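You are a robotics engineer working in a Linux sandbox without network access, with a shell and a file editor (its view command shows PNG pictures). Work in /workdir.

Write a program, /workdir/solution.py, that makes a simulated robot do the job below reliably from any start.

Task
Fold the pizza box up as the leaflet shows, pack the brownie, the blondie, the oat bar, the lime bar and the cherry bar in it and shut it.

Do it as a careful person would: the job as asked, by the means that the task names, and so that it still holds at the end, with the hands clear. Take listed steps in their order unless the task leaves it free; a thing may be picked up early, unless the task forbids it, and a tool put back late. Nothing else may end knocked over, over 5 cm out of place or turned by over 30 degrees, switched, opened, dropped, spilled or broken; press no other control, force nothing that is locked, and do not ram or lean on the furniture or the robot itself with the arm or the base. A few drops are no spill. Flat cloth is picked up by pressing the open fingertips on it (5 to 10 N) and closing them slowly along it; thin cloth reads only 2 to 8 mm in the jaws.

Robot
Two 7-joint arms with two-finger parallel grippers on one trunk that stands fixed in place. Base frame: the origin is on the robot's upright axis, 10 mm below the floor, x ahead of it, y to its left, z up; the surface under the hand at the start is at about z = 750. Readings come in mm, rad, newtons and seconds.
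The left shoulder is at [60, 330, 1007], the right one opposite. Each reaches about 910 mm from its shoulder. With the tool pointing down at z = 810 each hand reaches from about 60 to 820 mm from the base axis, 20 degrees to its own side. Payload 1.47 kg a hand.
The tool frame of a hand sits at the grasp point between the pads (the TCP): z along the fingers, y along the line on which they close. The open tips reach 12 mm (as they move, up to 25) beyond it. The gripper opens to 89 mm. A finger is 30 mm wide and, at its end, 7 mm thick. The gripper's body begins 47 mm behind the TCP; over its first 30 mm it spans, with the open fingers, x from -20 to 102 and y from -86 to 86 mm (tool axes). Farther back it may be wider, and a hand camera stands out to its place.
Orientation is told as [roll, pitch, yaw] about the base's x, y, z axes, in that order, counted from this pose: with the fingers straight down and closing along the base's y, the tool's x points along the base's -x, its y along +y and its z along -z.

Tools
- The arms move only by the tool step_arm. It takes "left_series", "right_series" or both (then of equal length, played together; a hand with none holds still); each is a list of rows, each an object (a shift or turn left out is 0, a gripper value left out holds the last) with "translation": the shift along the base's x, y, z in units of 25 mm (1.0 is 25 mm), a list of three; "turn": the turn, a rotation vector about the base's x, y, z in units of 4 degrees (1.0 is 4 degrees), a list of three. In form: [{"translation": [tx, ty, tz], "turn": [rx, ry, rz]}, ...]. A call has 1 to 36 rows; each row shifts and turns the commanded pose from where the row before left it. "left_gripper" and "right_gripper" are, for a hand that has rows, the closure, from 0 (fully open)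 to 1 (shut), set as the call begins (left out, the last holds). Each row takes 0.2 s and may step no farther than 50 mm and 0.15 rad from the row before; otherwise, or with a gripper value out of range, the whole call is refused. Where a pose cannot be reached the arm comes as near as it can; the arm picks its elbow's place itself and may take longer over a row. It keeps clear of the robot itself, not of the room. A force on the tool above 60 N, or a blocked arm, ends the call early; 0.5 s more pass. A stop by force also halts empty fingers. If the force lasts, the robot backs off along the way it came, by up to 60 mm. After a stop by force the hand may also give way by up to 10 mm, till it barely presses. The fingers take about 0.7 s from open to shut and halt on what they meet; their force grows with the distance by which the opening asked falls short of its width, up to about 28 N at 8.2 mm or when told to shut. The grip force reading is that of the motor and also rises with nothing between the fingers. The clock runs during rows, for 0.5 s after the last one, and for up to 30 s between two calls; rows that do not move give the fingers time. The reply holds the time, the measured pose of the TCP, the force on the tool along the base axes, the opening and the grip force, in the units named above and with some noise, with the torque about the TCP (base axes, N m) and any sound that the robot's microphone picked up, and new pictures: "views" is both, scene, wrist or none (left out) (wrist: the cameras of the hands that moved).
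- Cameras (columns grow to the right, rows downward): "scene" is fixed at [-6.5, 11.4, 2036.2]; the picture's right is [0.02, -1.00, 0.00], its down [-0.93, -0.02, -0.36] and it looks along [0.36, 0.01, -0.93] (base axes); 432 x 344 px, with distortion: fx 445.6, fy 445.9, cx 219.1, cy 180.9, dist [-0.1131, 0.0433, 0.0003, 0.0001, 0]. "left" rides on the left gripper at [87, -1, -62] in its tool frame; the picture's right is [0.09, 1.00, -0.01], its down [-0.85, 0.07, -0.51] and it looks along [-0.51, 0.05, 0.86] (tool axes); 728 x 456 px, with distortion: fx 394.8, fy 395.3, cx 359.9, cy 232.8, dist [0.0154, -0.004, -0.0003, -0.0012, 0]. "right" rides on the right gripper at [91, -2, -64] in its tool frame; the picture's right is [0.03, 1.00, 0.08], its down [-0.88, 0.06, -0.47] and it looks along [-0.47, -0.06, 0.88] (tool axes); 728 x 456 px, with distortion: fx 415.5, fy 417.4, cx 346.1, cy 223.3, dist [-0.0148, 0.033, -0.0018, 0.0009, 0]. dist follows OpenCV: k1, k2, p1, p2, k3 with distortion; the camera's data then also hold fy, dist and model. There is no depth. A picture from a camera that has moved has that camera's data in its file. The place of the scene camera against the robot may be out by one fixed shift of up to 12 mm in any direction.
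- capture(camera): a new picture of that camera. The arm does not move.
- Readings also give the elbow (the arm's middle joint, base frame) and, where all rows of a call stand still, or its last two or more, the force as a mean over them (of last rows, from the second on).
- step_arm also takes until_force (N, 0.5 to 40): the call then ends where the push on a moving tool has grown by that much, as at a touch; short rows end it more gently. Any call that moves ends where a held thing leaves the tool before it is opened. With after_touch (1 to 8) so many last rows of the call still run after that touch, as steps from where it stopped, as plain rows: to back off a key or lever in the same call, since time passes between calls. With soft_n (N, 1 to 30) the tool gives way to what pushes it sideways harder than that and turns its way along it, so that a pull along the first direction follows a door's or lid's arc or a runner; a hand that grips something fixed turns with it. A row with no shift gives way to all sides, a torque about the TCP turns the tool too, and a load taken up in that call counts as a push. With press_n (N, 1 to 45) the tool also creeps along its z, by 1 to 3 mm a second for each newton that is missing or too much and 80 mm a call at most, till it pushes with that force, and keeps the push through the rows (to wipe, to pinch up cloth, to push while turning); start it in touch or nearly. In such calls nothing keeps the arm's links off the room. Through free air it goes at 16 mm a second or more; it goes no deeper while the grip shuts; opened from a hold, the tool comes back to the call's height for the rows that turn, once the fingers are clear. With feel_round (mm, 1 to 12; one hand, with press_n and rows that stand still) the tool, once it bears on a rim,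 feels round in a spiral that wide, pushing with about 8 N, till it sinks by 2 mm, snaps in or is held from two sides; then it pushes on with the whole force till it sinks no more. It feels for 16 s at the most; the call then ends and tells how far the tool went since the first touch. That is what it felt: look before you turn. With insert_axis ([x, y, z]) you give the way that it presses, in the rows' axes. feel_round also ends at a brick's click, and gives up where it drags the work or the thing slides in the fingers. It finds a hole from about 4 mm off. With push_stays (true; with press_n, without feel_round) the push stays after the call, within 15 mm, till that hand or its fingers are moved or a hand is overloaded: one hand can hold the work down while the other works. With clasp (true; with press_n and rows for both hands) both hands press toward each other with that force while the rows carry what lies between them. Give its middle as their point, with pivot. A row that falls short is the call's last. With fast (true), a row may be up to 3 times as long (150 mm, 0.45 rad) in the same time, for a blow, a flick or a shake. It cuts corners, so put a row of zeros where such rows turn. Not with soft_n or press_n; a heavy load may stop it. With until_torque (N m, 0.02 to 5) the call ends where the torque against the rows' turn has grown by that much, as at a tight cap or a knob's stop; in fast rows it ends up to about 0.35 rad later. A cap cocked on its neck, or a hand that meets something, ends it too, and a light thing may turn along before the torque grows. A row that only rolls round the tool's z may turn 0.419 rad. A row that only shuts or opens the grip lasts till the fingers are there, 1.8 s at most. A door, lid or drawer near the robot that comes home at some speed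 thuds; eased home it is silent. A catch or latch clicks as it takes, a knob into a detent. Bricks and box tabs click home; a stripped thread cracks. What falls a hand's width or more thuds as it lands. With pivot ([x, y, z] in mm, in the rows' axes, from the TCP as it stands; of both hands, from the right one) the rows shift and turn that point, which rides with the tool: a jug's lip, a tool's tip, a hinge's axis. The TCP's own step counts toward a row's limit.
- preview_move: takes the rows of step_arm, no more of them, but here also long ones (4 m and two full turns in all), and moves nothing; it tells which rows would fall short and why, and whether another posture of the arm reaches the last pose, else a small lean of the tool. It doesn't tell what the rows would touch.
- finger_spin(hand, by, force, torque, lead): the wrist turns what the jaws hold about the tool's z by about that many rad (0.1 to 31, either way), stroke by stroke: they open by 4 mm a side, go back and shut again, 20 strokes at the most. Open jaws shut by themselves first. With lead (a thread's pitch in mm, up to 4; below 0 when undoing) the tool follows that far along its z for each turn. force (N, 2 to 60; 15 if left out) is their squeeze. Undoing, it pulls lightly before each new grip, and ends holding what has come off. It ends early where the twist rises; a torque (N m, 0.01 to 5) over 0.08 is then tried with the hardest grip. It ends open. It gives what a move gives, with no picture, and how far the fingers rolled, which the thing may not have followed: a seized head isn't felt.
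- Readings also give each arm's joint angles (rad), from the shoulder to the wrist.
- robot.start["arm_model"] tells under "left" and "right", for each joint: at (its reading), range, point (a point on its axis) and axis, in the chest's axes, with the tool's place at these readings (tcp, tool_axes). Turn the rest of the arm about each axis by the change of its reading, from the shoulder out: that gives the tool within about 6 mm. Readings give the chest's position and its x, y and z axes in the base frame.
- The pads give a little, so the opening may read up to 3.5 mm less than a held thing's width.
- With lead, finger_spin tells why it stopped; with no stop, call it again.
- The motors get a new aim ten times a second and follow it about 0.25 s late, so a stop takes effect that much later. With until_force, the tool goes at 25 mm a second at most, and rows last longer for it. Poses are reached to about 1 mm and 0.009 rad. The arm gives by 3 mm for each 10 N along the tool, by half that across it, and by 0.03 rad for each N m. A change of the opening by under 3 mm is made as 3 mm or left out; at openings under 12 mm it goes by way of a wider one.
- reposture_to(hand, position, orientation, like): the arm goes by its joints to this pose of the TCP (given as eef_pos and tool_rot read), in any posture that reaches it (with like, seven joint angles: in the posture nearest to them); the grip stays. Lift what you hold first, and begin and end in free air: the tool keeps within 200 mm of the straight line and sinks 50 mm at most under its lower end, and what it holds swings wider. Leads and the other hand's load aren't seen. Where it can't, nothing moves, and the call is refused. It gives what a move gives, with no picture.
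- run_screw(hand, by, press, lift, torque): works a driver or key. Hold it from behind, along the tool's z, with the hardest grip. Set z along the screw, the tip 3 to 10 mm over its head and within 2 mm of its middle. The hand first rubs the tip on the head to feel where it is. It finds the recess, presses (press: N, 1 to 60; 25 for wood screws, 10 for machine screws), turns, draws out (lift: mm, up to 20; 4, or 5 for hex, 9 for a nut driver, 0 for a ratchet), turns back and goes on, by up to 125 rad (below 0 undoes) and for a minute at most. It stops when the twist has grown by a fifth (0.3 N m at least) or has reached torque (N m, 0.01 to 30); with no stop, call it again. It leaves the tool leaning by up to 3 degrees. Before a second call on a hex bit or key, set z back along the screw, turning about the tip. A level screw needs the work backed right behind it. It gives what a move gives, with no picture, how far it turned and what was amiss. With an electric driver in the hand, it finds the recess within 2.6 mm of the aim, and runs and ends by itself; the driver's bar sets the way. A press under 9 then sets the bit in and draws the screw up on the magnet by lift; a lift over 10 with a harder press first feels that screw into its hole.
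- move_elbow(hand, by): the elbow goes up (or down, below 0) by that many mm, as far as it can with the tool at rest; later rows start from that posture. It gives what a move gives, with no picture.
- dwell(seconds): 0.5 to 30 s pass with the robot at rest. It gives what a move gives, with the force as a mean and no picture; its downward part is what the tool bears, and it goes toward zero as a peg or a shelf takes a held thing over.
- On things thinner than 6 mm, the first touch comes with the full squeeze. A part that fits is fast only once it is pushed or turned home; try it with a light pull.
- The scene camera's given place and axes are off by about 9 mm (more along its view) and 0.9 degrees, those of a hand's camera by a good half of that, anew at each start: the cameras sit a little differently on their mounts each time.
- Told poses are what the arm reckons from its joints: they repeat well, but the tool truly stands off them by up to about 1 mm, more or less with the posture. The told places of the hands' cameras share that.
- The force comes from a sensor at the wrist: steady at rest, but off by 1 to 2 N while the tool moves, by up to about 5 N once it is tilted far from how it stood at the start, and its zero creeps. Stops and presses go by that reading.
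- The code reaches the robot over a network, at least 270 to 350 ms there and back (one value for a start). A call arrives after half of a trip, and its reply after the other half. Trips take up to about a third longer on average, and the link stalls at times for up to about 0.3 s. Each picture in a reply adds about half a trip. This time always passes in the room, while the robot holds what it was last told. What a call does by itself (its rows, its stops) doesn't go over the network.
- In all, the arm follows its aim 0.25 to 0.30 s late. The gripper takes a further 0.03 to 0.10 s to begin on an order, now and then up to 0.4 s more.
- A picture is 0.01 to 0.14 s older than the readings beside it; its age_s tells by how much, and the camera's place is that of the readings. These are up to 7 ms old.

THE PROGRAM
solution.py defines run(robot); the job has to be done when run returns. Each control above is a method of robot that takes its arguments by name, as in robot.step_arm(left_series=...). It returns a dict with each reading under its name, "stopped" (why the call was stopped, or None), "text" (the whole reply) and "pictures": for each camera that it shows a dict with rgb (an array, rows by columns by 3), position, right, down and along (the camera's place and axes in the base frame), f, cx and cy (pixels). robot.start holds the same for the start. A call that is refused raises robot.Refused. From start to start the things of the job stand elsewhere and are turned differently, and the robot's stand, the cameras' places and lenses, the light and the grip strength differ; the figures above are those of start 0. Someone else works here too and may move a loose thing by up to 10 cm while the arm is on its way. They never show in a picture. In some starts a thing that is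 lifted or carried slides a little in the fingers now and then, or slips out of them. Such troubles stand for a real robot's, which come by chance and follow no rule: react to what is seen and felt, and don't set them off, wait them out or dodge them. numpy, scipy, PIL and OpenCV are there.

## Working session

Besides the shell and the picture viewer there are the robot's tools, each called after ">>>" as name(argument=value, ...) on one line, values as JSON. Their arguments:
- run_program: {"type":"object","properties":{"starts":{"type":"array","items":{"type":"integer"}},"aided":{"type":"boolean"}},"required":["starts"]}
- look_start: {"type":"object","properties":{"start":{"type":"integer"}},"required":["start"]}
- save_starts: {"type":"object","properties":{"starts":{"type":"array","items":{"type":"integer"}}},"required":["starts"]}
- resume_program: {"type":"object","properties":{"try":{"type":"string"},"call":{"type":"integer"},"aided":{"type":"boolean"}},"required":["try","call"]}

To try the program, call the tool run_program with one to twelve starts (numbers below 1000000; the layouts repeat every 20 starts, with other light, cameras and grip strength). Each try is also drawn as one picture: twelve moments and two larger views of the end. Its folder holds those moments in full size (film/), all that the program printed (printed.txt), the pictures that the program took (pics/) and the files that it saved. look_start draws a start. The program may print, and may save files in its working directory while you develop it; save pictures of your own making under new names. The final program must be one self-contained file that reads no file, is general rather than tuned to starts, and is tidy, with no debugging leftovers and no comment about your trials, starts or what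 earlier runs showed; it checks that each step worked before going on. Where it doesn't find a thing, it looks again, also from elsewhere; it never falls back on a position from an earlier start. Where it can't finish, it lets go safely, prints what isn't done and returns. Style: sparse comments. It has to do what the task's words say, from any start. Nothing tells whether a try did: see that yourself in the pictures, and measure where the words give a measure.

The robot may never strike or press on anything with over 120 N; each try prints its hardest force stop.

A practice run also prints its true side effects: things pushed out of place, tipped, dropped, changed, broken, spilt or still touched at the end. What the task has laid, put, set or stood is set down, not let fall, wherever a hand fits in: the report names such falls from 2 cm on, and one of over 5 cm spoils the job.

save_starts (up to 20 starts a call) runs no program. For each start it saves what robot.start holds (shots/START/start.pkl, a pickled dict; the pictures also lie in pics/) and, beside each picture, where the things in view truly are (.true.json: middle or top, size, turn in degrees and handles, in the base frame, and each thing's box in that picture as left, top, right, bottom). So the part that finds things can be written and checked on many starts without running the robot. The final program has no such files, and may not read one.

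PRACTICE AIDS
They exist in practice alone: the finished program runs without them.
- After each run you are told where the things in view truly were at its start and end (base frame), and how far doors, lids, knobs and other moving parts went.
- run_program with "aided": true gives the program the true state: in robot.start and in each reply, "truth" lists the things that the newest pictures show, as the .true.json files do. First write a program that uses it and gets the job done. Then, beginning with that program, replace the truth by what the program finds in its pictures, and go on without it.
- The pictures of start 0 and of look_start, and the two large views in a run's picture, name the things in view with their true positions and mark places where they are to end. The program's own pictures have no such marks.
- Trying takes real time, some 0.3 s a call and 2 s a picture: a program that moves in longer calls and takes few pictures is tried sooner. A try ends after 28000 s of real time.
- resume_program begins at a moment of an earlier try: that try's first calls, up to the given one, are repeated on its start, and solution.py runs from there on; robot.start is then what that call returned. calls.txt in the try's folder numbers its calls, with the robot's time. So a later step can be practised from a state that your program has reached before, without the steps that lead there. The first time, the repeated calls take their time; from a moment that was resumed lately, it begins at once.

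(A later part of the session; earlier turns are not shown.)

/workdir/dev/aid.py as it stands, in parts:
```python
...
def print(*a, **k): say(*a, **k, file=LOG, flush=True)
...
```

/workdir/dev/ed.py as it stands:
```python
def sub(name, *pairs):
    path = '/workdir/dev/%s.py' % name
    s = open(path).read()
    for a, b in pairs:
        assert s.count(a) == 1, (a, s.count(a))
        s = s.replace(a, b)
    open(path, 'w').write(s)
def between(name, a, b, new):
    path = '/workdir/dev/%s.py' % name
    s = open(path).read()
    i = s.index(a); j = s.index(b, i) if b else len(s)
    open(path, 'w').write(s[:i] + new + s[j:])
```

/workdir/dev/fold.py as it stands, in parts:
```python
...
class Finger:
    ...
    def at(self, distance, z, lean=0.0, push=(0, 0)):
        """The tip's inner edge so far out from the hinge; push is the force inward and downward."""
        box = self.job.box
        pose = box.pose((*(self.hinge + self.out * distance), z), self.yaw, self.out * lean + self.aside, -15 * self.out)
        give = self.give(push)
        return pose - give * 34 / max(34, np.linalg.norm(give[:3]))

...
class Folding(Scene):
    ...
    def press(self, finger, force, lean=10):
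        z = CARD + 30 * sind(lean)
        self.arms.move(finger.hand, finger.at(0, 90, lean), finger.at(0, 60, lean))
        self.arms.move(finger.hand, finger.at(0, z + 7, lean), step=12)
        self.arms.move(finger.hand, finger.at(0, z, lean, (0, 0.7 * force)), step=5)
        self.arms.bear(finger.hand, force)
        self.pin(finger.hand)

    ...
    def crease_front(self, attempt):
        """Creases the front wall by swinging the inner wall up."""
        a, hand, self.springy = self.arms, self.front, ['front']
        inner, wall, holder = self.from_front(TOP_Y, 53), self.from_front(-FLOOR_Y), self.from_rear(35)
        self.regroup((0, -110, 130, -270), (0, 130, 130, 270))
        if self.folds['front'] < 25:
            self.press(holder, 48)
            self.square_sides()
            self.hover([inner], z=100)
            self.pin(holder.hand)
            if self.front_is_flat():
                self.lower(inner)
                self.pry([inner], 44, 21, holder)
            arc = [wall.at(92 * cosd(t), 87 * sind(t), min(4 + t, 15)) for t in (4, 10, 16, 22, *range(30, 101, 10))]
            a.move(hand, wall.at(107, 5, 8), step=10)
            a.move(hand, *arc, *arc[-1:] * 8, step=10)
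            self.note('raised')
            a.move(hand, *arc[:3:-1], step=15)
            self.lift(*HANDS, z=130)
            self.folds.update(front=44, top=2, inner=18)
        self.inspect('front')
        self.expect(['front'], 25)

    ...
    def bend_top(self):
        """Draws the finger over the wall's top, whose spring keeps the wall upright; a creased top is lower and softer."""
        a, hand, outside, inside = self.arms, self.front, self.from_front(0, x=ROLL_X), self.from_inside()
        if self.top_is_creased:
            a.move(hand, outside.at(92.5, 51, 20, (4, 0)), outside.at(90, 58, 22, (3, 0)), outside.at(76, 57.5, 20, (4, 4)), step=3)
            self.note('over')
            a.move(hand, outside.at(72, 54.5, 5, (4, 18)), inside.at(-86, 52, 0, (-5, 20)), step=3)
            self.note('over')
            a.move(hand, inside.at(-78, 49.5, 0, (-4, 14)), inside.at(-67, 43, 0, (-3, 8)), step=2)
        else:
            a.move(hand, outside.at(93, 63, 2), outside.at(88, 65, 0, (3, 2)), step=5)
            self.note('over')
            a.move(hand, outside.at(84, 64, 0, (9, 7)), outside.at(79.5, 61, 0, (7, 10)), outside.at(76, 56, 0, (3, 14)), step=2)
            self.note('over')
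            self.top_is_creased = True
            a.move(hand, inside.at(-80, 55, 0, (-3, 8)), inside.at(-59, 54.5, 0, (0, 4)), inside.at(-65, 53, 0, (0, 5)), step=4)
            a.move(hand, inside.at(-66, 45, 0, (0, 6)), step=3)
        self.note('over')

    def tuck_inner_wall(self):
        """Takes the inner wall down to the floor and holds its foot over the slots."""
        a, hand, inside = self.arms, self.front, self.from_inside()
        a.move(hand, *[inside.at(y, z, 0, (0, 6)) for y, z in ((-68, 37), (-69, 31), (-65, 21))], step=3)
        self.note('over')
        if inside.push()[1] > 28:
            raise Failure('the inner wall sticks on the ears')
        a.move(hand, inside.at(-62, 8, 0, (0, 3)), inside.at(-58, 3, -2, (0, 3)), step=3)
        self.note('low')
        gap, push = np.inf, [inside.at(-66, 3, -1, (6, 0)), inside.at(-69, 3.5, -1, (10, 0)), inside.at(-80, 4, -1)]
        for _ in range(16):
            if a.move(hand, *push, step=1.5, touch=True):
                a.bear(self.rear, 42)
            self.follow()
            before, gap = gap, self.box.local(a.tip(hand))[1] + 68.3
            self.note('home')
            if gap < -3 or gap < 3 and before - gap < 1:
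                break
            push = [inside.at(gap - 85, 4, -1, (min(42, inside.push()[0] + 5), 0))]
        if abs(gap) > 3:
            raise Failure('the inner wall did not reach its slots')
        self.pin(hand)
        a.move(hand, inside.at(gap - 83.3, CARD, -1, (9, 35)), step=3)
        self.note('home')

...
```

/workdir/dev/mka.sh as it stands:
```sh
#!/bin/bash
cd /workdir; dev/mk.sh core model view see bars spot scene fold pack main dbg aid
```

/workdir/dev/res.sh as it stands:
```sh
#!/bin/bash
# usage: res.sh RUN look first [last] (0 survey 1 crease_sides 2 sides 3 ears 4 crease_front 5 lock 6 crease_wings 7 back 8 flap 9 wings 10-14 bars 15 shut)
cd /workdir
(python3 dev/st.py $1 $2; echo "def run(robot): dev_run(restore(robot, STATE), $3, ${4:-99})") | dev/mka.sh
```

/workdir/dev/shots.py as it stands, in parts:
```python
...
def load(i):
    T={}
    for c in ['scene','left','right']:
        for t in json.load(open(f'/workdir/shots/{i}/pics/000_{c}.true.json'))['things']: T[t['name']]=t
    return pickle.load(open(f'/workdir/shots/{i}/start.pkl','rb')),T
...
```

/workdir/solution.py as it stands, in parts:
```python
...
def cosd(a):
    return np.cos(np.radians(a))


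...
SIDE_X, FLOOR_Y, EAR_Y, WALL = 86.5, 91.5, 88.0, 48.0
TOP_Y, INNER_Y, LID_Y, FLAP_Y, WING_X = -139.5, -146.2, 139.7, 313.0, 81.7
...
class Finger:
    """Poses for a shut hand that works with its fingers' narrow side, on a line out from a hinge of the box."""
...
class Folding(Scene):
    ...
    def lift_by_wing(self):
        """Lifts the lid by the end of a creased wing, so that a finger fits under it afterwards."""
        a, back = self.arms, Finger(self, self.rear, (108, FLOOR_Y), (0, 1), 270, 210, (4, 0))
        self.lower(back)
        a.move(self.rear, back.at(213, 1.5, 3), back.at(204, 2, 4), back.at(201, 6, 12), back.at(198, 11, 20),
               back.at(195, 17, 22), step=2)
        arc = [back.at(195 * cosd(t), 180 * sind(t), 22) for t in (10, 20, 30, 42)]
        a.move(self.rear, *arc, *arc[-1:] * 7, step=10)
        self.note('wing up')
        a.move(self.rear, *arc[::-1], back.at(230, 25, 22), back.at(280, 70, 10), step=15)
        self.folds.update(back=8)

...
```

>>> run_program(starts=[59,21,12], aided=true)

```text
start 59: the program ran to its end; ended at 675 s after 339 calls; force stops 1, the hardest at 72 N; side effects: none; picture: runs/110_start59/film.png
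truly, at the start (base frame, mm): pizza box middle [533.0, -1.0, 732.0], turned -1.0 degrees; brownie middle [764.0, -23.0, 754.0], turned 59.0 degrees; pizza box inside top [533.0, 1.0, 734.0], turned -1.0 degrees; blondie middle [750.0, -201.0, 753.0], turned 141.0 degrees; oat bar middle [764.0, -105.0, 753.0], turned -43.0 degrees; lime bar middle [766.0, 156.0, 753.0], turned 101.0 degrees; cherry bar middle [763.0, 57.0, 753.0], turned 147.0 degrees; pizza box left lid wing middle [438.0, 231.0, 732.0], turned to 0.0 degrees (shut 90.0, open 0.0); pizza box left back ear middle [425.0, 117.0, 732.0], turned to 0.0 degrees (shut 90.0, open 0.0); pizza box lid middle [538.0, 226.0, 732.0], turned to 0.0 degrees (shut 90.0, open 0.0); pizza box left front ear middle [420.0, -115.0, 732.0], turned to -0.0 degrees (shut 90.0, open 0.0); pizza box back wall middle [536.0, 115.0, 732.0], turned to -0.0 degrees (shut 90.0, open 0.0); pizza box inner wall middle [529.0, -171.0, 732.0], turned to 0.0 degrees (shut 90.0, open 0.0); pizza box wall top middle [530.0, -144.0, 732.0], turned to -0.0 degrees (shut 90.0, open 0.0); pizza box front wall middle [530.0, -116.0, 732.0], turned to -0.0 degrees (shut 90.0, open 0.0); pizza box lid flap middle [541.0, 331.0, 732.0], turned to 0.0 degrees (shut 90.0, open 0.0)
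truly, at the end (base frame, mm): pizza box middle [472.0, -22.0, 732.0], turned 5.0 degrees; brownie middle [764.0, -23.0, 754.0], turned 59.0 degrees; pizza box inside top [471.0, -20.0, 734.0], turned 5.0 degrees; blondie middle [750.0, -201.0, 753.0], turned 141.0 degrees; oat bar middle [764.0, -105.0, 753.0], turned -43.0 degrees; lime bar middle [766.0, 156.0, 753.0], turned 101.0 degrees; cherry bar middle [763.0, 57.0, 753.0], turned 147.0 degrees; pizza box wall top middle [479.0, -110.0, 780.0], turned to 94.0 degrees (shut 90.0, open 0.0); pizza box front wall middle [480.0, -114.0, 756.0], turned to 89.4 degrees (shut 90.0, open 0.0); pizza box inner wall middle [479.0, -107.0, 756.0], turned to 85.2 degrees (shut 90.0, open 0.0); pizza box left front ear middle [423.0, -115.0, 755.0], turned to 89.6 degrees (shut 90.0, open 0.0); pizza box right front ear middle [536.0, -105.0, 755.0], turned to 89.6 degrees (shut 90.0, open 0.0); pizza box left back ear middle [405.0, 57.0, 755.0], turned to 97.4 degrees (shut 90.0, open 0.0); pizza box right back ear middle [523.0, 68.0, 755.0], turned to 95.4 degrees (shut 90.0, open 0.0); pizza box back wall middle [461.0, 93.0, 732.0], turned to -0.0 degrees (shut 90.0, open 0.0); pizza box lid middle [452.0, 203.0, 732.0], turned to -0.0 degrees (shut 90.0, open 0.0)
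truly, parts that move: pizza box left lid wing turns from 90 (shut) to 0 (open) degrees: 0 at the start, 0 to 0 on the way, 0 at the end; pizza box left back ear turns from 90 (shut) to 0 (open) degrees: 0 at the start, -78.9 to 171.3 on the way, 97.4 at the end; pizza box lid turns from 90 (shut) to 0 (open) degrees: 0 at the start, -0.1 to 0.2 on the way, -0 at the end; pizza box left front ear turns from 90 (shut) to 0 (open) degrees: -0 at the start, -78.9 to 171.3 on the way, 89.6 at the end; pizza box back wall turns from 90 (shut) to 0 (open) degrees: -0 at the start, -0.5 to 0.3 on the way, -0 at the end; pizza box inner wall turns from 90 (shut) to 0 (open) degrees: 0 at the start, 0 to 108.7 on the way, 85.2 at the end; pizza box wall top turns from 90 (shut) to 0 (open) degrees: -0 at the start, -0 to 96.8 on the way, 94 at the end; pizza box front wall turns from 90 (shut) to 0 (open) degrees: -0 at the start, -0 to 91.3 on the way, 89.4 at the end
FAILED lock_front 0 Failure('injected')
FAILED lock_front 1 Failure('injected')
FAILED lock_front 2 Failure('injected')
DONE

start 21: the program ran to its end; ended at 747 s after 384 calls; force stops 0; side effects: none; picture: runs/110_start21/film.png
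truly, at the start (base frame, mm): pizza box middle [460.0, -171.0, 744.0], turned 29.0 degrees; brownie middle [628.0, -67.0, 766.0], turned 58.0 degrees; pizza box inside top [459.0, -169.0, 745.0], turned 29.0 degrees; blondie middle [602.0, 72.0, 765.0], turned 26.0 degrees; oat bar middle [655.0, -141.0, 765.0], turned 152.0 degrees; lime bar middle [612.0, 2.0, 766.0], turned 169.0 degrees; cherry bar middle [575.0, 146.0, 766.0], turned 109.0 degrees; pizza box right lid wing middle [438.0, 79.0, 744.0], turned to 0.0 degrees (shut 90.0, open 0.0); pizza box lid flap middle [300.0, 121.0, 744.0], turned to 0.0 degrees (shut 90.0, open 0.0); pizza box lid middle [351.0, 28.0, 744.0], turned to 0.0 degrees (shut 90.0, open 0.0); pizza box left side middle [362.0, -224.0, 744.0], turned to 0.0 degrees (shut 90.0, open 0.0); pizza box back wall middle [404.0, -69.0, 744.0], turned to -0.0 degrees (shut 90.0, open 0.0); pizza box right back ear middle [501.0, -17.0, 744.0], turned to 0.0 degrees (shut 90.0, open 0.0); pizza box front wall middle [515.0, -272.0, 744.0], turned to -0.0 degrees (shut 90.0, open 0.0); pizza box left back ear middle [307.0, -123.0, 744.0], turned to 0.0 degrees (shut 90.0, open 0.0); pizza box left front ear middle [419.0, -327.0, 744.0], turned to -0.0 degrees (shut 90.0, open 0.0)
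truly, at the end (base frame, mm): pizza box middle [375.0, -130.0, 744.0], turned 2.0 degrees; brownie middle [628.0, -67.0, 766.0], turned 58.0 degrees; pizza box inside top [375.0, -129.0, 746.0], turned 2.0 degrees; blondie middle [602.0, 72.0, 765.0], turned 26.0 degrees; oat bar middle [655.0, -141.0, 765.0], turned 152.0 degrees; lime bar middle [612.0, 2.0, 766.0], turned 169.0 degrees; cherry bar middle [575.0, 146.0, 766.0], turned 109.0 degrees; pizza box wall top middle [379.0, -219.0, 792.0], turned to 94.8 degrees (shut 90.0, open 0.0); pizza box front wall middle [379.0, -222.0, 768.0], turned to 89.5 degrees (shut 90.0, open 0.0); pizza box inner wall middle [379.0, -215.0, 768.0], turned to 84.3 degrees (shut 90.0, open 0.0); pizza box left front ear middle [322.0, -221.0, 767.0], turned to 89.6 degrees (shut 90.0, open 0.0); pizza box right front ear middle [436.0, -217.0, 767.0], turned to 89.6 degrees (shut 90.0, open 0.0); pizza box left back ear middle [313.0, -49.0, 767.0], turned to 98.1 degrees (shut 90.0, open 0.0); pizza box right back ear middle [431.0, -42.0, 767.0], turned to 94.9 degrees (shut 90.0, open 0.0); pizza box back wall middle [371.0, -15.0, 744.0], turned to 0.1 degrees (shut 90.0, open 0.0); pizza box lid middle [366.0, 96.0, 744.0], turned to -0.1 degrees (shut 90.0, open 0.0)
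truly, parts that move: pizza box right lid wing turns from 90 (shut) to 0 (open) degrees: 0 at the start, 0 to 0 on the way, 0 at the end; pizza box lid flap turns from 90 (shut) to 0 (open) degrees: 0 at the start, 0 to 0.2 on the way, 0.1 at the end; pizza box lid turns from 90 (shut) to 0 (open) degrees: 0 at the start, -0.6 to 0.2 on the way, -0.1 at the end; pizza box left side turns from 90 (shut) to 0 (open) degrees: 0 at the start, 0 to 161.1 on the way, 91.4 at the end; pizza box back wall turns from 90 (shut) to 0 (open) degrees: -0 at the start, -0.2 to 0.5 on the way, 0.1 at the end; pizza box right back ear turns from 90 (shut) to 0 (open) degrees: 0 at the start, -78.9 to 170 on the way, 94.9 at the end; pizza box front wall turns from 90 (shut) to 0 (open) degrees: -0 at the start, -0.2 to 91.3 on the way, 89.5 at the end; pizza box left back ear turns from 90 (shut) to 0 (open) degrees: 0 at the start, -78.9 to 172 on the way, 98.1 at the end
FAILED lock_front 0 Failure('injected')
FAILED lock_front 1 Failure('injected')
FAILED lock_front 2 Failure('injected')
DONE

start 12: the program ran to its end; ended at 683 s after 344 calls; force stops 2, the hardest at 65 N; side effects: none; picture: runs/110_start12/film.png
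truly, at the start (base frame, mm): pizza box middle [392.0, -59.0, 735.0], turned 177.0 degrees; brownie middle [580.0, 125.0, 757.0], turned 120.0 degrees; pizza box inside top [391.0, -60.0, 737.0], turned 177.0 degrees; blondie middle [631.0, -26.0, 757.0], turned -138.0 degrees; oat bar middle [608.0, 39.0, 756.0], turned -92.0 degrees; lime bar middle [553.0, 210.0, 757.0], turned 129.0 degrees; cherry bar middle [652.0, -105.0, 757.0], turned -38.0 degrees; pizza box inner wall middle [401.0, 111.0, 735.0], turned to 0.0 degrees (shut 90.0, open 0.0); pizza box wall top middle [399.0, 84.0, 735.0], turned to -0.0 degrees (shut 90.0, open 0.0); pizza box front wall middle [398.0, 57.0, 735.0], turned to -0.0 degrees (shut 90.0, open 0.0); pizza box back wall middle [385.0, -174.0, 735.0], turned to -0.0 degrees (shut 90.0, open 0.0); pizza box left back ear middle [495.0, -180.0, 735.0], turned to 0.0 degrees (shut 90.0, open 0.0); pizza box left front ear middle [508.0, 53.0, 735.0], turned to -0.0 degrees (shut 90.0, open 0.0); pizza box left side middle [502.0, -65.0, 735.0], turned to 0.0 degrees (shut 90.0, open 0.0); pizza box right front ear middle [288.0, 65.0, 735.0], turned to -0.0 degrees (shut 90.0, open 0.0); pizza box lid middle [379.0, -285.0, 735.0], turned to 0.0 degrees (shut 90.0, open 0.0)
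truly, at the end (base frame, mm): pizza box middle [383.0, 34.0, 735.0], turned -177.0 degrees; brownie middle [580.0, 125.0, 757.0], turned 120.0 degrees; pizza box inside top [383.0, 33.0, 737.0], turned -177.0 degrees; blondie middle [631.0, -26.0, 757.0], turned -138.0 degrees; oat bar middle [608.0, 39.0, 756.0], turned -92.0 degrees; lime bar middle [553.0, 210.0, 757.0], turned 129.0 degrees; cherry bar middle [652.0, -105.0, 757.0], turned -38.0 degrees; pizza box wall top middle [378.0, 123.0, 783.0], turned to 94.5 degrees (shut 90.0, open 0.0); pizza box left front ear middle [435.0, 126.0, 758.0], turned to 89.6 degrees (shut 90.0, open 0.0); pizza box inner wall middle [378.0, 119.0, 759.0], turned to 84.6 degrees (shut 90.0, open 0.0); pizza box front wall middle [378.0, 126.0, 759.0], turned to 89.4 degrees (shut 90.0, open 0.0); pizza box left side middle [469.0, 39.0, 759.0], turned to 91.5 degrees (shut 90.0, open 0.0); pizza box right side middle [297.0, 30.0, 759.0], turned to 91.5 degrees (shut 90.0, open 0.0); pizza box right back ear middle [328.0, -53.0, 758.0], turned to 98.4 degrees (shut 90.0, open 0.0); pizza box left back ear middle [446.0, -48.0, 758.0], turned to 95.0 degrees (shut 90.0, open 0.0); marble slab middle [613.0, 40.0, 740.0], turned -74.0 degrees
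truly, parts that move: pizza box inner wall turns from 90 (shut) to 0 (open) degrees: 0 at the start, 0 to 109.1 on the way, 84.6 at the end; pizza box wall top turns from 90 (shut) to 0 (open) degrees: -0 at the start, -0 to 98.1 on the way, 94.5 at the end; pizza box front wall turns from 90 (shut) to 0 (open) degrees: -0 at the start, -0 to 91.4 on the way, 89.4 at the end; pizza box back wall turns from 90 (shut) to 0 (open) degrees: -0 at the start, -0.2 to 0.6 on the way, 0.4 at the end; pizza box left back ear turns from 90 (shut) to 0 (open) degrees: 0 at the start, -78.9 to 170.1 on the way, 95 at the end; pizza box left front ear turns from 90 (shut) to 0 (open) degrees: -0 at the start, -78.9 to 172 on the way, 89.6 at the end; pizza box left side turns from 90 (shut) to 0 (open) degrees: 0 at the start, 0 to 161.7 on the way, 91.5 at the end; pizza box right front ear turns from 90 (shut) to 0 (open) degrees: -0 at the start, -78.9 to 170.8 on the way, 89.6 at the end
FAILED lock_front 0 Failure('injected')
FAILED lock_front 1 Failure('stopped in row 4 (right hand): the force on the tool passed its limit at 60 N (the readings are from 
FAILED lock_front 2 Failure('injected')
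FAILED lock_front 3 Failure('injected')
GAVE UP
```

```bash
cd /workdir && for s in 59 12; do sed -n '/^lock_front 1/,/^lock_front 3/p' runs/110_start$s/log.txt | grep -v "^  L\|latched\|raised" | cut -c1-230 | sed 's/  */ /g'; done; sed -n '/^lock_front 1/,/^lock_front 3/p' runs/110_start21/log.txt | grep "over" | cut -c1-170 | sed 's/  */ /g'
```

```text
lock_front 1
 over [-49.3 -90.8 51.6] F[ 2 -2 3] [-53.3 52.4 4.4] F[-3 1 47] wt=59 
 over [-51. -81. 50.4] F[ 0 -19 21] [-53.2 52.5 4.4] F[-2 1 47] Lfe=102 Rfe=102 wt=86 iw=22 
 over [-52.7 -52.8 39.6] F[-1 -1 3] [-53.2 52.7 4.4] F[-3 1 47] Lfe=92 Rfe=92 fw=85 iw=42 
 over [-51.9 -51.1 18.4] F[0 1 2] [-53.1 52.6 4.4] F[-3 1 47] Lfe=90 Rfe=90 fw=88 wt=92 iw=60 
 low [-51.1 -46.2 2.9] F[-1 -2 5] [-53.1 52.6 4.4] F[-2 1 47] wt=97 iw=57 
 home [-51.6 -57.9 4. ] F[ 1 14 -2] [-53.4 52.3 4.2] F[-2 0 46] wt=79 iw=89 
 home [-51.6 -62.8 3.5] F[-2 16 2] [-53.4 52.3 4.2] F[-2 -1 45] wt=72 iw=102 
 home [-51.7 -68.3 3.1] F[-1 21 0] [-53.4 52.3 4.2] F[-2 -2 46] fw=90 iw=108 
 home [-51.6 -68.3 2.8] F[ 0 32 0] [-53.4 52.3 4.6] F[-2 -4 44] wt=73 
 home [-51.6 -69.4 2.2] F[ 2 13 31] [-53.2 51.1 4.4] F[-1 -6 44] wt=78 iw=102 
FAILED Failure('injected') [('lock_front', 1255)] []
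 failed [-51.6 -69.4 2.2] F[ 2 13 31] [-53.2 51.1 4.4] F[-1 -6 44] 
lock_front 2
 over [-53.7 -51.4 16. ] F[0 0 0] [-51.5 53.4 4.3] F[-1 -1 45] 
 low [-52.1 -46.2 2.7] F[ 0 -4 4] [-51.5 53.4 4.3] F[-1 -1 45] 
 home [-51.2 -65.1 2.8] F[0 1 1] [-51.5 53.3 4.3] F[-1 -1 44] 
 home [-52. -68.3 2.6] F[-1 7 2] [-51.5 53.3 4.3] F[ 0 -2 44] wt=80 ['heard: click, click']
 home [-52. -68.7 2.5] F[ 1 17 1] [-51.5 53.3 4.3] F[-1 -2 45] 
 home [-51.8 -68.5 2.2] F[ 2 12 34] [-51.5 52.9 4.1] F[ 0 -3 44] 
FAILED Failure('injected') [] []
 failed [-54.1 -63.2 4. ] F[0 0 0] [ 54.3 -96. 52.8] F[-2 0 36] 
lock_front 3
lock_front 1
FAILED Failure('stopped in row 4 (right hand): the force on the tool passed its limit at 60 N (the readings are from after the stop); the commanded pose is n [('lock_front', 1254), ('bend_top', 1204), ('move', 139)] []
 failed [ -49.7 -105.3 48.4] F[-1 -2 5] [-51.9 53.7 4.8] F[-1 1 3] Lfe=97 Rfe=99 fw=84 wt=64 
lock_front 2
 over [-50.5 -88.7 52.1] F[ 1 -5 4] [-53.4 52.9 4.2] F[-2 1 45] Lfe=97 Rfe=99 wt=66 
 over [-52.2 -71.9 50.2] F[ -1 -10 23] [-53.4 53. 4.2] F[-1 1 46] Lfe=103 Rfe=103 wt=88 iw=13 
 over [-51.6 -50.3 42. ] F[-2 -3 9] [-53.3 53.1 4.2] F[-2 1 46] Lfe=97 Rfe=98 fw=87 wt=79 iw=40 
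 over [-51.2 -48.1 19. ] F[0 0 3] [-53.4 53. 4.2] F[-2 1 45] Lfe=91 Rfe=91 wt=92 iw=56 
 low [-50.1 -42.5 3.1] F[ 0 -1 6] [-53.4 53. 4.2] F[-2 1 45] 
 home [-49.6 -57.4 3.9] F[-1 11 -1] [-53.4 52.6 4.3] F[-2 0 45] fw=89 wt=80 iw=87 
 home [-49.4 -59.5 3.5] F[ 1 12 2] [-53.4 52.6 4.3] F[-2 -1 45] wt=77 iw=93 
 home [-49.2 -62.3 3.3] F[ 0 13 1] [-53.4 52.6 4.3] F[-2 -1 45] wt=72 iw=101 
 home [-49.7 -65.9 3.2] F[ 1 10 2] [-53.4 52.6 4.3] F[-1 -1 45] wt=70 iw=108 
 home [-49.5 -67.1 3.2] F[-1 12 2] [-53.4 52.6 4.3] F[-1 -1 45] 
 home [-49.6 -68.5 3. ] F[ 1 16 0] [-53.4 52.6 4.3] F[-1 -1 45] wt=72 
 home [-50. -68.8 2.8] F[ 1 21 0] [-53.4 52.6 4.2] F[-1 -3 44] 
 home [-50. -69.4 2. ] F[-2 2 42] [-53.4 52.2 4.2] F[ 0 -4 43] wt=77 iw=104 
FAILED Failure('injected') [('lock_front', 1255)] []
 failed [-50. -69.4 2. ] F[-2 2 42] [-53.4 52.2 4.2] F[ 0 -4 43] 
lock_front 3
 over [-50.2 -89.9 51.5] F[ 0 -3 5] [-49.4 54.6 4.1] F[-1 3 48] Lfe=97 wt=66 
 over [-52.8 -69.8 49.4] F[ 0 -3 17] [-49.4 54.6 4.1] F[-1 3 48] Lfe=94 wt=97 iw=27 
 over [-52.6 -51.2 39. ] F[0 1 2] [-49.3 54.4 4.1] F[-1 2 48] Lfe=90 Rfe=90 fw=86 wt=87 iw=38 
 over [-52.6 -49.6 17.5] F[1 2 1] [-49.3 54.1 4.2] F[-1 2 47] fw=88 wt=97 iw=52 
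 over [-51.9 -49. 16.3] F[0 0 0] [-52.8 51. 4.4] F[ 0 -2 46] 
```

```bash
cd /workdir && python3 - <<'E'
import pickle
for run in ('110_start59','110_start12','109_start12'):
    R=pickle.load(open(f'/workdir/runs/{run}/rec.pkl','rb')); last=None
    for i,r in enumerate(R):
        s=r['shots'][0][1].get('stops so far')
        if s!=last: print(run,i,r['stage'],R[i-1]['time'],r['time'],s); last=s
E
for s in 59 12; do sed -n '/^lock_front/,$p' runs/110_start$s/log.txt | grep "^  L\|^lock\|FAILED" | cut -c1-130 | sed 's/  */ /g'; done;  sed -n '/^lock_front 3/,$p' runs/110_start59/log.txt | cut -c1-150 | sed 's/  */ /g'; sed -n '/^lock_front 3/,$p' runs/110_start12/log.txt | cut -c1-150 | sed 's/  */ /g'
```

```text
110_start59 19 lock_front 490.4 516.4 1, the hardest at 72 N
110_start12 16 lock_front 423.5 448.7 1, the hardest at 65 N
110_start12 18 lock_front 460.9 483.8 2, the hardest at 65 N
109_start12 16 lock_front 420.8 445.7 1, the hardest at 60 N
lock_front 
 L14 t=366 ok 0.78 moved 2.0 err [-1.4 -0.9] -0.1 f:46
FAILED Failure('injected') [('lock_front', 1255)] []
lock_front 1
 L16 t=430 ok 0.90 moved 1.9 err [-0.6 0.2] -0.0 Lfe=89 fw=52 wt=52 iw=30 f:55
 L17 t=442 ok 0.71 moved 1.5 err [-1.4 -0.9] -0.0 f:57
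FAILED Failure('injected') [('lock_front', 1255)] []
lock_front 2
 L19 t=516 ok 0.93 moved 1.8 err [-0.5 0.9] -0.3 iw=99 f:91
 L20 t=529 ok 0.78 moved 2.0 err [-1.1 -0.7] -0.1 f:91
FAILED Failure('injected') [] []
lock_front 3
 L22 t=604 ok 0.89 moved 1.2 err [-0.9 0.5] -0.2 f:90
 L23 t=616 ok 0.78 moved 1.7 err [-1.7 -0.8] -0.2 f:91
 L24 t=673 ok 0.74 moved 2.7 err [-0.2 1.2] -0.3 f:89
lock_front 
 L14 t=384 ok 0.73 moved 3.4 err [0. 1.8] 0.1 f:44
FAILED Failure('injected') [('lock_front', 1255)] []
lock_front 1
 L16 t=449 ok 0.95 moved 5.6 err [1.5 0.4] 0.1 Lfe=89 Rfe=89 fw=52 wt=56 iw=27 f:54
 L17 t=461 ok 0.60 moved 2.3 err [0.3 1.8] 0.2 f:52
FAILED Failure('stopped in row 4 (right hand): the force on the tool passed its limit at 60 N (the readings are from after the sto
lock_front 2
 L19 t=513 ok 0.83 moved 8.1 err [ 1.5 -0.4] -0.0 fw=53 wt=56 f:52
 L20 t=527 ok 0.63 moved 3.9 err [-0.2 1.9] 0.3 f:53
FAILED Failure('injected') [('lock_front', 1255)] []
lock_front 3
 L22 t=608 ok 0.90 moved 1.9 err [ 1. -0.2] -0.0 iw=102 f:90
 L23 t=620 ok 0.70 moved 2.8 err [0. 2.1] 0.1 f:87
FAILED Failure('injected') [] []
lock_front 3
 L22 t=604 ok 0.89 moved 1.2 err [-0.9 0.5] -0.2 f:90
 L23 t=616 ok 0.78 moved 1.7 err [-1.7 -0.8] -0.2 f:91
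 over [-51.7 -51.6 17. ] F[0 0 0] [-51.9 53.1 4.2] F[-2 0 45] wt=94 
 low [-50.1 -45.8 2.5] F[-1 -3 4] [-51.9 53.1 4.2] F[-1 0 45] 
 home [-50. -65.2 4. ] F[-1 0 0] [-52. 53.1 4.2] F[-1 0 45] 
 home [-50.4 -67.9 3.7] F[1 6 0] [-52. 53.1 4.2] F[-1 0 46] 
 home [-50.6 -68.4 3.6] F[ 1 16 -1] [-52. 53.1 4.2] F[-1 0 45] 
 home [-50.5 -68.3 2.3] F[ 1 13 30] [-52. 53. 4.3] F[-1 -1 44] 
 latched [-50.7 -69.1 1.9] F[ 2 12 29] [ 53.9 -94.7 52.5] F[-2 -2 32] 
 latched [-50.7 -69.1 1.9] F[ 3 12 30] [ 53.9 -94.7 52.4] F[-1 -3 37] 
 latched [-50.7 -62.8 5.4] F[0 0 0] [ 53.8 -94.5 52.3] F[-2 -2 38] 
 L24 t=673 ok 0.74 moved 2.7 err [-0.2 1.2] -0.3 f:89
lock_front 3
 L22 t=608 ok 0.90 moved 1.9 err [ 1. -0.2] -0.0 iw=102 f:90
 L23 t=620 ok 0.70 moved 2.8 err [0. 2.1] 0.1 f:87
 over [-49.7 -49.3 18.3] F[0 0 0] [-53.1 50.8 4.1] F[-3 -2 44] 
 low [-48.6 -42.6 3.2] F[ 1 -3 3] [-53. 50.8 4.1] F[-3 -2 44] 
 home [-48.5 -63.5 5.2] F[ 0 -1 1] [-53.4 50.5 4.2] F[-2 -2 44] 
 home [-47.8 -66.3 4.4] F[ 1 -1 0] [-53.4 50.5 4.2] F[-3 -1 45] 
 home [-48.5 -68.6 4.5] F[1 0 0] [-53.4 50.5 4.2] F[-2 -2 44] 
 home [-48.4 -70.3 4.2] F[1 3 0] [-53.4 50.5 4.2] F[-2 -1 44] wt=79 
 home [-48.5 -70.6 4.2] F[0 9 0] [-53.4 50.5 4.2] F[-2 -2 44] 
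 home [-48.5 -70.8 2.3] F[-1 4 39] [-53.3 50.4 4.2] F[-1 -2 43] wt=81 iw=99 ['heard: click, click']
 latched [-48.4 -70.8 2.3] F[-1 3 40] [ 54.4 -96.2 52.3] F[ 0 -3 30] wt=95 iw=86 
 latched [-48.4 -70.8 2.3] F[-1 3 39] [ 54.4 -96.2 52.3] F[ 0 -3 37] 
 latched [-46.6 -61.7 7.2] F[ 0 -1 0] [ 54.5 -96. 52.2] F[-1 -2 38] 
FAILED Failure('injected') [] []
 failed [-46.6 -61.7 7.2] F[ 0 -1 0] [ 54.5 -96. 52.2] F[-1 -2 38] 
```

```bash
cd /workdir && python3 - <<'E'
import sys; sys.path.insert(0,'dev')
from ed import *
sub('fold',('outside.at(92.5, 51, 20, (4, 0))','outside.at(94, 51, 20, (3, 0))'),('if gap < -3 or','if gap < -4 or'),('if abs(gap) > 3:','if abs(gap) > 4:'),
("""'front')
        self.press(holder, 46)""","""'front')
        self.press(holder, 44)"""))
E
sed -n '/^crease_wings/,$p' runs/108_start32/log.txt | cut -c1-190 | sed 's/  */ /g'; grep -h "wing up" -A1 runs/10[78]_start*/log.txt | grep "wing up" | cut -c1-150 | sed 's/  */ /g' | head -14
```

```text
crease_wings 
 L16 t=476 ok 0.73 moved 4.8 err [0.8 0. ] 0.1 
 loaded [ 0. -0.9] [-136.9 239.8 0.3] F[-35 -1 3] [137. 240.8 0.4] F[35 1 4] 
 pry [-134.1 241.6 17.8] F[0 0 0] [135.9 240.1 16.2] F[ 0 -1 0] Lw=19 Rw=18 
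 L17 t=500 ok 0.72 moved 2.9 err [0.7 0.2] 0.1 nw:6 fw:18
FAILED Failure('the near wing stands at 6 degrees') [('crease_wings', 1269)] []
 failed 
crease_wings 1
 L19 t=523 ok 0.87 moved 1.3 err [-0.4 0.3] 0.1 b:0 l:0
 L20 t=537 ok 0.70 moved 2.5 err [1. 0.4] -0.1 nw:6 fw:15
 loaded [ 0.9 -1.2] [-131.3 241.9 9. ] F[-31 -2 14] [ 98.4 240.4 0.3] F[33 1 5] Lw=94 Rw=32 
 pry [-133.5 240.5 18.8] F[-2 0 0] [100.7 240.5 4.2] F[1 0 0] Lw=71 Rw=67 
 L21 t=572 ok 0.71 moved 17.8 err [-0.2 -0.5] 0.7 Lw=56 Rw=50 nw:55 fw:61
 L22 t=578 ok 0.69 moved 0.3 err [-0.3 -0.8] 0.7 nw:41 fw:60
raise_back 
 L23 t=593 ok 0.64 moved 4.5 err [1.1 0. ] -0.2 
 L24 t=606 ok 0.63 moved 0.5 err [0.4 0.1] 0.0 
 L25 t=622 ok 0.68 moved 4.5 err [-0.1 -3.3] 0.3 
 wing up [ 22.9 -48.1 3.1] F[-2 1 40] lid=14 Lw=68 
 L26 t=650 ok 0.58 moved 4.5 err [-0.6 -4.9] 1.1 bw=2 b:2 l:0
FAILED Failure('the lid lies too flat to get under it') [] []
 failed [ 24.7 -46.1 3.1] F[-2 1 41] 
raise_back 1
 L28 t=684 ok 0.77 moved 3.8 err [-0.3 0.5] 1.0 Lw=45 b:0 l:1
 L29 t=698 ok 0.68 moved 8.0 err [ 0.7 -0.7] -0.2 lid=-2 nw:39 fw:42
 L30 t=710 ok 0.62 moved 6.2 err [ 0.2 -2.2] 0.7 
 wing up [ 23. -47.7 3.1] F[-1 2 42] lid=12 Lw=65 
 L31 t=741 ok 0.50 moved 6.3 err [-2.5 -0.6] 1.5 bw=4 b:3 l:0
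FAILED Failure('the lid lies too flat to get under it') [] []
 failed [ 26.5 -49. 3.1] F[-2 1 43] 
raise_back 2
 L33 t=780 ok 0.64 moved 9.4 err [-0.2 -0.7] 0.0 lid=-2 Lw=56 b:12 l:0
 L34 t=805 ok 0.48 moved 3.1 err [-0.8 -3.7] -0.0 
 L35 t=817 ok 0.45 moved 2.3 err [-1.2 -5.7] -0.2 b:2 l:1
FAILED Failure('the lid lies too flat to get under it') [] []
 failed [ 24.2 -45.1 3.3] F[-2 2 43] 
raise_back 3
 L37 t=852 ok 0.66 moved 5.7 err [-0.3 -0.3] 0.0 b:6 l:0
 L38 t=873 ok 0.55 moved 3.8 err [-0.3 -3.8] -0.1 
 L39 t=884 ok 0.50 moved 2.7 err [ 0. -5.8] -0.2 b:0 l:1
FAILED Failure('the lid lies too flat to get under it') [] []
 failed [ 22.6 -44.7 3.2] F[-1 2 40] 
 wing up [ 22.1 -45.2 3.4] F[-2 1 40] lid=19 Rw=21 
 wing up [ 23.1 -45.9 3.4] F[-2 0 41] lid=20 
 wing up [ 22. -47.1 3.3] F[-1 -1 40] lid=16 Rw=22 
 wing up [ 22.2 -46.9 3.5] F[-1 0 42] lid=20 
 wing up [ 24.5 -46.5 3.2] F[-2 0 41] 
 wing up [ 23.3 -46.5 3. ] F[-2 1 42] lid=23 Rw=21 
 wing up [ 22.9 -48.1 3.1] F[-2 1 40] lid=14 Lw=68 
 wing up [ 23. -47.7 3.1] F[-1 2 42] lid=12 Lw=65 
 wing up [ 24.3 -46.6 4. ] F[-1 -1 42] lid=19 Rw=21 
 wing up [ 21.7 -45.9 3.4] F[-2 -1 42] lid=17 
 wing up [ 22.7 -47.3 3.1] F[-1 1 42] lid=17 Rw=22 
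 wing up [ 22.5 -46.9 2.8] F[-1 1 39] lid=19 Rw=22 
 wing up [ 23.4 -47.8 3. ] F[-2 0 40] lid=15 Rw=16 
 wing up [ 21.9 -45.2 3. ] F[-3 1 41] lid=16 Rw=21 
```

```bash
cd /workdir && for r in runs/10[25678]_start*; do echo "${r:5} $(grep -h "wing up" -A1 $r/log.txt | head -2 | sed 's/.*\] *//' | tr '\n' '|') $(grep -h "lid down" -A2 $r/log.txt | tail -1| sed 's/.*\] *//')"; done | sed 's/  */ /g'
```

```text
102_start11 lid=20 |0.2 bw=6 b:6 l:6| -0.1 bw=3 b:3 l:6
102_start12 lid=15 |-0.2 bw=8 lid=1 b:9 l:-0| -0.3 bw=4 b:6 l:3
102_start17 lid=20 |0.2 bw=6 b:9 l:2| -0.1 bw=4 b:4 l:5
102_start19 lid=14 |0.1 bw=8 lid=-1 b:10 l:-4| -0.1 bw=5 b:7 l:2
102_start2 
102_start21 lid=21 |-0.1 bw=6 b:6 l:6| -0.3 bw=4 b:4 l:6
102_start4 
102_start7 lid=17 |0.4 bw=7 b:8 l:2| 0.0 bw=5 b:6 l:3
105_start12 lid=21 |-0.1 bw=6 lid=6 b:7 l:4| -0.0 bw=2 b:4 l:6
105_start2 lid=21 Rw=19 |-0.1 bw=6 b:5 l:7| -0.4 bw=3 b:4 l:5
105_start21 lid=18 |-0.1 bw=7 b:7 l:5| -0.1 bw=5 b:5 l:5
105_start3 lid=18 Rw=20 |0.3 bw=7 b:6 l:6| -0.2 bw=4 b:11 l:-3
105_start4 lid=18 Rw=21 |-0.1 bw=7 b:8 l:2| -0.5 bw=4 b:7 l:2
105_start7 lid=23 |-0.0 bw=5 b:6 l:6| 0.2 bw=2 b:4 l:7
106_start10 lid=18 Rw=15 |0.1 bw=7 lid=4 b:9 l:1| -0.2 bw=5 b:7 l:2
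106_start13 
106_start14 lid=20 Rw=21 |0.1 bw=6 b:6 l:6| -0.1 bw=3 b:6 l:3
106_start15 bw=26 lid=18 |-0.1 bw=7 lid=4 b:8 l:2| -0.1 bw=5 b:6 l:3
106_start16 lid=17 Rw=22 |-0.0 bw=7 b:9 l:1| -0.2 bw=5 b:6 l:3
106_start8 lid=21 Rw=20 |-0.0 bw=6 b:3 l:9| -0.2 bw=3 b:5 l:4
107_start1 lid=19 Rw=21 |0.1 bw=7 b:4 l:8| -0.1 bw=4 b:3 l:7
107_start12 lid=20 |-0.0 bw=6 lid=6 b:9 l:3| -0.2 bw=2 b:4 l:6
107_start13 lid=16 Rw=22 |0.1 bw=7 b:9 l:0| -0.0 bw=5 b:8 l:1
107_start16 lid=20 |0.1 bw=6 b:7 l:4| -0.2 bw=4 b:5 l:4
107_start32 |-0.2 b:3 l:12| L33 lost 0.19
107_start8 lid=23 Rw=21 |-0.2 bw=5 b:3 l:10| -0.0 bw=2 b:3 l:7
108_start32 lid=14 Lw=68 |1.1 bw=2 b:2 l:0| 
108_start42 lid=19 Rw=21 |0.0 bw=7 b:7 l:8| -0.3 bw=4 b:5 l:5
108_start47 lid=17 |0.0 bw=8 b:7 l:3| 0.0 bw=5 b:6 l:3
108_start49 lid=17 Rw=22 |-0.1 bw=7 b:8 l:3| -0.1 bw=4 b:5 l:4
108_start51 lid=19 Rw=22 |-0.4 bw=6 b:9 l:1| -0.2 bw=4 b:6 l:2
108_start57 lid=15 Rw=16 |-0.0 bw=8 lid=1 b:1 l:14| -0.1 bw=4 b:7 l:2
108_start59 
108_start66 lid=16 Rw=21 |-0.2 bw=7 b:8 l:1| -0.4 bw=5 b:6 l:3
```

```bash
cd /workdir && python3 - <<'E'
import sys; sys.path.insert(0,'dev')
from ed import *
sub('fold',('''        a, back = self.arms, Finger(self, self.rear, (108, FLOOR_Y), (0, 1), 270, 210, (4, 0))
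''','''        x = WING_X + 27.5 * cosd(min(self.folds['far wing'], 55))
        a, back = self.arms, Finger(self, self.rear, (x, FLOOR_Y), (0, 1), 270, 210, (4, 0))
'''))
E
dev/res.sh runs/108_start32 23 7 2>&1 | tail -3; cat dev/st.py; awk '$2>575 && $2<596' runs/108_start32/calls.txt; tail -2 solution.py | cut -c1-900
```

```text
    r=pickle.load(open(f'/workdir/runs/{sys.argv[1]}/rec.pkl','rb'))[int(sys.argv[2])]
                  ~~~~^^^^^^^^^^^^^^^^^^^^^^^^^^^^^^^^^^^^^^^^^^^^^
FileNotFoundError: [Errno 2] No such file or directory: '/workdir/runs/runs/108_start32/rec.pkl'
# usage: st.py run index -> STATE literal on stdout; the call number of that look on stderr
import sys,pickle,re,numpy as np
np.set_printoptions(legacy='1.25')
r=pickle.load(open(f'/workdir/runs/{sys.argv[1]}/rec.pkl','rb'))[int(sys.argv[2])]
print('STATE =',repr(dict(state=r['state'],folds=r['folds'],box=r['box'],mounts={c:m.tolist() for c,m in r['mounts'].items()})))
L=open(f'/workdir/runs/{sys.argv[1]}/calls.txt').read().split('\n')
print(r['stage'],r['time'],[l[:70] for l in L if (m:=re.search(r'([\d.]+) ?s',l)) and abs(float(m[1])-r['time'])<1.3],file=sys.stderr)
282 578.3 s step_arm
283 578.6 s capture
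284 579.1 s capture
285 579.5 s capture
286 590.2 s step_arm
287 591.8 s reposture_to
288 592.9 s step_arm
289 593.2 s capture
290 593.6 s capture
291 594.1 s capture

def run(robot): dev_run(restore(robot, STATE), 7, 99)
```

```bash
cd /workdir && dev/res.sh 108_start32 23 7 2>&1 | tail -3; tail -2 solution.py | cut -c1-200
```

```text
raise_back 592.9 ['287 591.8 s reposture_to', '288 592.9 s step_arm', '289 593.2 s capture', '290 593.6 s capture', '291 594.1 s capture']
STATE = {'state': {'goal': (380.0, 36.0, 734.1750278527273, 2.0, -1), 'leaflet': (728.3465230678572, 0.0, 0.0, 6.5, 1), 'slab': (612.3465230678572, 37.99739256642245, 746.1750278527273, 16.18358156043
def run(robot): dev_run(restore(robot, STATE), 7, 99)
```

>>> resume_program(try="108_start32", call=282, aided=true)

```text
start 32: the program ran to its end; ended at 1924 s after 635 calls; force stops 1, the hardest at 60 N; side effects: none; picture: runs/111_start32/film.png
truly, at the start (base frame, mm): pizza box middle [392.0, -59.0, 735.0], turned 177.0 degrees; brownie middle [580.0, 125.0, 757.0], turned 120.0 degrees; pizza box inside top [391.0, -60.0, 737.0], turned 177.0 degrees; blondie middle [631.0, -26.0, 757.0], turned -138.0 degrees; oat bar middle [608.0, 39.0, 756.0], turned -92.0 degrees; lime bar middle [553.0, 210.0, 757.0], turned 129.0 degrees; cherry bar middle [652.0, -105.0, 757.0], turned -38.0 degrees; pizza box back wall middle [385.0, -174.0, 735.0], turned to -0.0 degrees (shut 90.0, open 0.0); pizza box left back ear middle [495.0, -180.0, 735.0], turned to 0.0 degrees (shut 90.0, open 0.0); pizza box lid middle [379.0, -285.0, 735.0], turned to 0.0 degrees (shut 90.0, open 0.0); pizza box left lid wing middle [479.0, -293.0, 735.0], turned to 0.0 degrees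 (shut 90.0, open 0.0); pizza box left side middle [502.0, -65.0, 735.0], turned to 0.0 degrees (shut 90.0, open 0.0); pizza box right back ear middle [275.0, -168.0, 735.0], turned to 0.0 degrees (shut 90.0, open 0.0); pizza box right lid wing middle [278.0, -282.0, 735.0], turned to 0.0 degrees (shut 90.0, open 0.0); pizza box inner wall middle [401.0, 111.0, 735.0], turned to 0.0 degrees (shut 90.0, open 0.0); pizza box wall top middle [399.0, 84.0, 735.0], turned to -0.0 degrees (shut 90.0, open 0.0)
truly, at the end (base frame, mm): pizza box middle [384.0, 23.0, 735.0], turned -176.0 degrees; brownie middle [353.0, 11.0, 748.0], turned -86.0 degrees; pizza box inside top [384.0, 21.0, 737.0], turned -176.0 degrees; blondie middle [387.0, -36.0, 748.0], turned -86.0 degrees; oat bar middle [412.0, 66.0, 747.0], turned 94.0 degrees; lime bar middle [349.0, 62.0, 748.0], turned -86.0 degrees; cherry bar middle [415.0, 18.0, 748.0], turned 4.0 degrees; pizza box lid flap middle [387.0, -24.0, 951.0], turned to 10.9 degrees (shut 90.0, open 0.0); pizza box lid middle [390.0, -66.0, 854.0], turned to 58.0 degrees (shut 90.0, open 0.0); pizza box left lid wing middle [467.0, -42.0, 851.0], turned to 99.7 degrees (shut 90.0, open 0.0); pizza box right lid wing middle [310.0, -53.0, 851.0], turned to 99.8 degrees (shut 90.0, open 0.0); pizza box wall top middle [378.0, 111.0, 783.0], turned to 94.5 degrees (shut 90.0, open 0.0); pizza box front wall middle [378.0, 114.0, 759.0], turned to 89.5 degrees (shut 90.0, open 0.0); pizza box inner wall middle [378.0, 107.0, 759.0], turned to 84.6 degrees (shut 90.0, open 0.0); pizza box back wall middle [391.0, -83.0, 755.0], turned to 53.4 degrees (shut 90.0, open 0.0); pizza box left back ear middle [448.0, -61.0, 758.0], turned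 to 90.0 degrees (shut 90.0, open 0.0)
truly, parts that move: pizza box back wall turns from 90 (shut) to 0 (open) degrees: -0 at the start, -0.2 to 90.7 on the way, 53.4 at the end; pizza box left back ear turns from 90 (shut) to 0 (open) degrees: 0 at the start, -78.9 to 172 on the way, 90 at the end; pizza box lid turns from 90 (shut) to 0 (open) degrees: 0 at the start, -0.4 to 91.9 on the way, 58 at the end; pizza box left lid wing turns from 90 (shut) to 0 (open) degrees: 0 at the start, 0 to 172 on the way, 99.7 at the end; pizza box left side turns from 90 (shut) to 0 (open) degrees: 0 at the start, 0 to 161.6 on the way, 91.5 at the end; pizza box right back ear turns from 90 (shut) to 0 (open) degrees: 0 at the start, -78.9 to 168.3 on the way, 89.5 at the end; pizza box right lid wing turns from 90 (shut) to 0 (open) degrees: 0 at the start, 0 to 172 on the way, 99.8 at the end; pizza box inner wall turns from 90 (shut) to 0 (open) degrees: 0 at the start, 0 to 106.5 on the way, 84.6 at the end
FAILED shut_lid 0 Failure('stopped in row 8 (right hand): the force on the tool passed its limit at 60 N (the readings are from 
FAILED shut_lid 1 Failure('the lid is not flush with the walls')
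FAILED shut_lid 2 Failure('the lid is not flush with the walls')
FAILED shut_lid 3 Failure('the lid is not flush with the walls')
FAILED shut_lid 4 Failure('the lid is not flush with the walls')
GAVE UP
```

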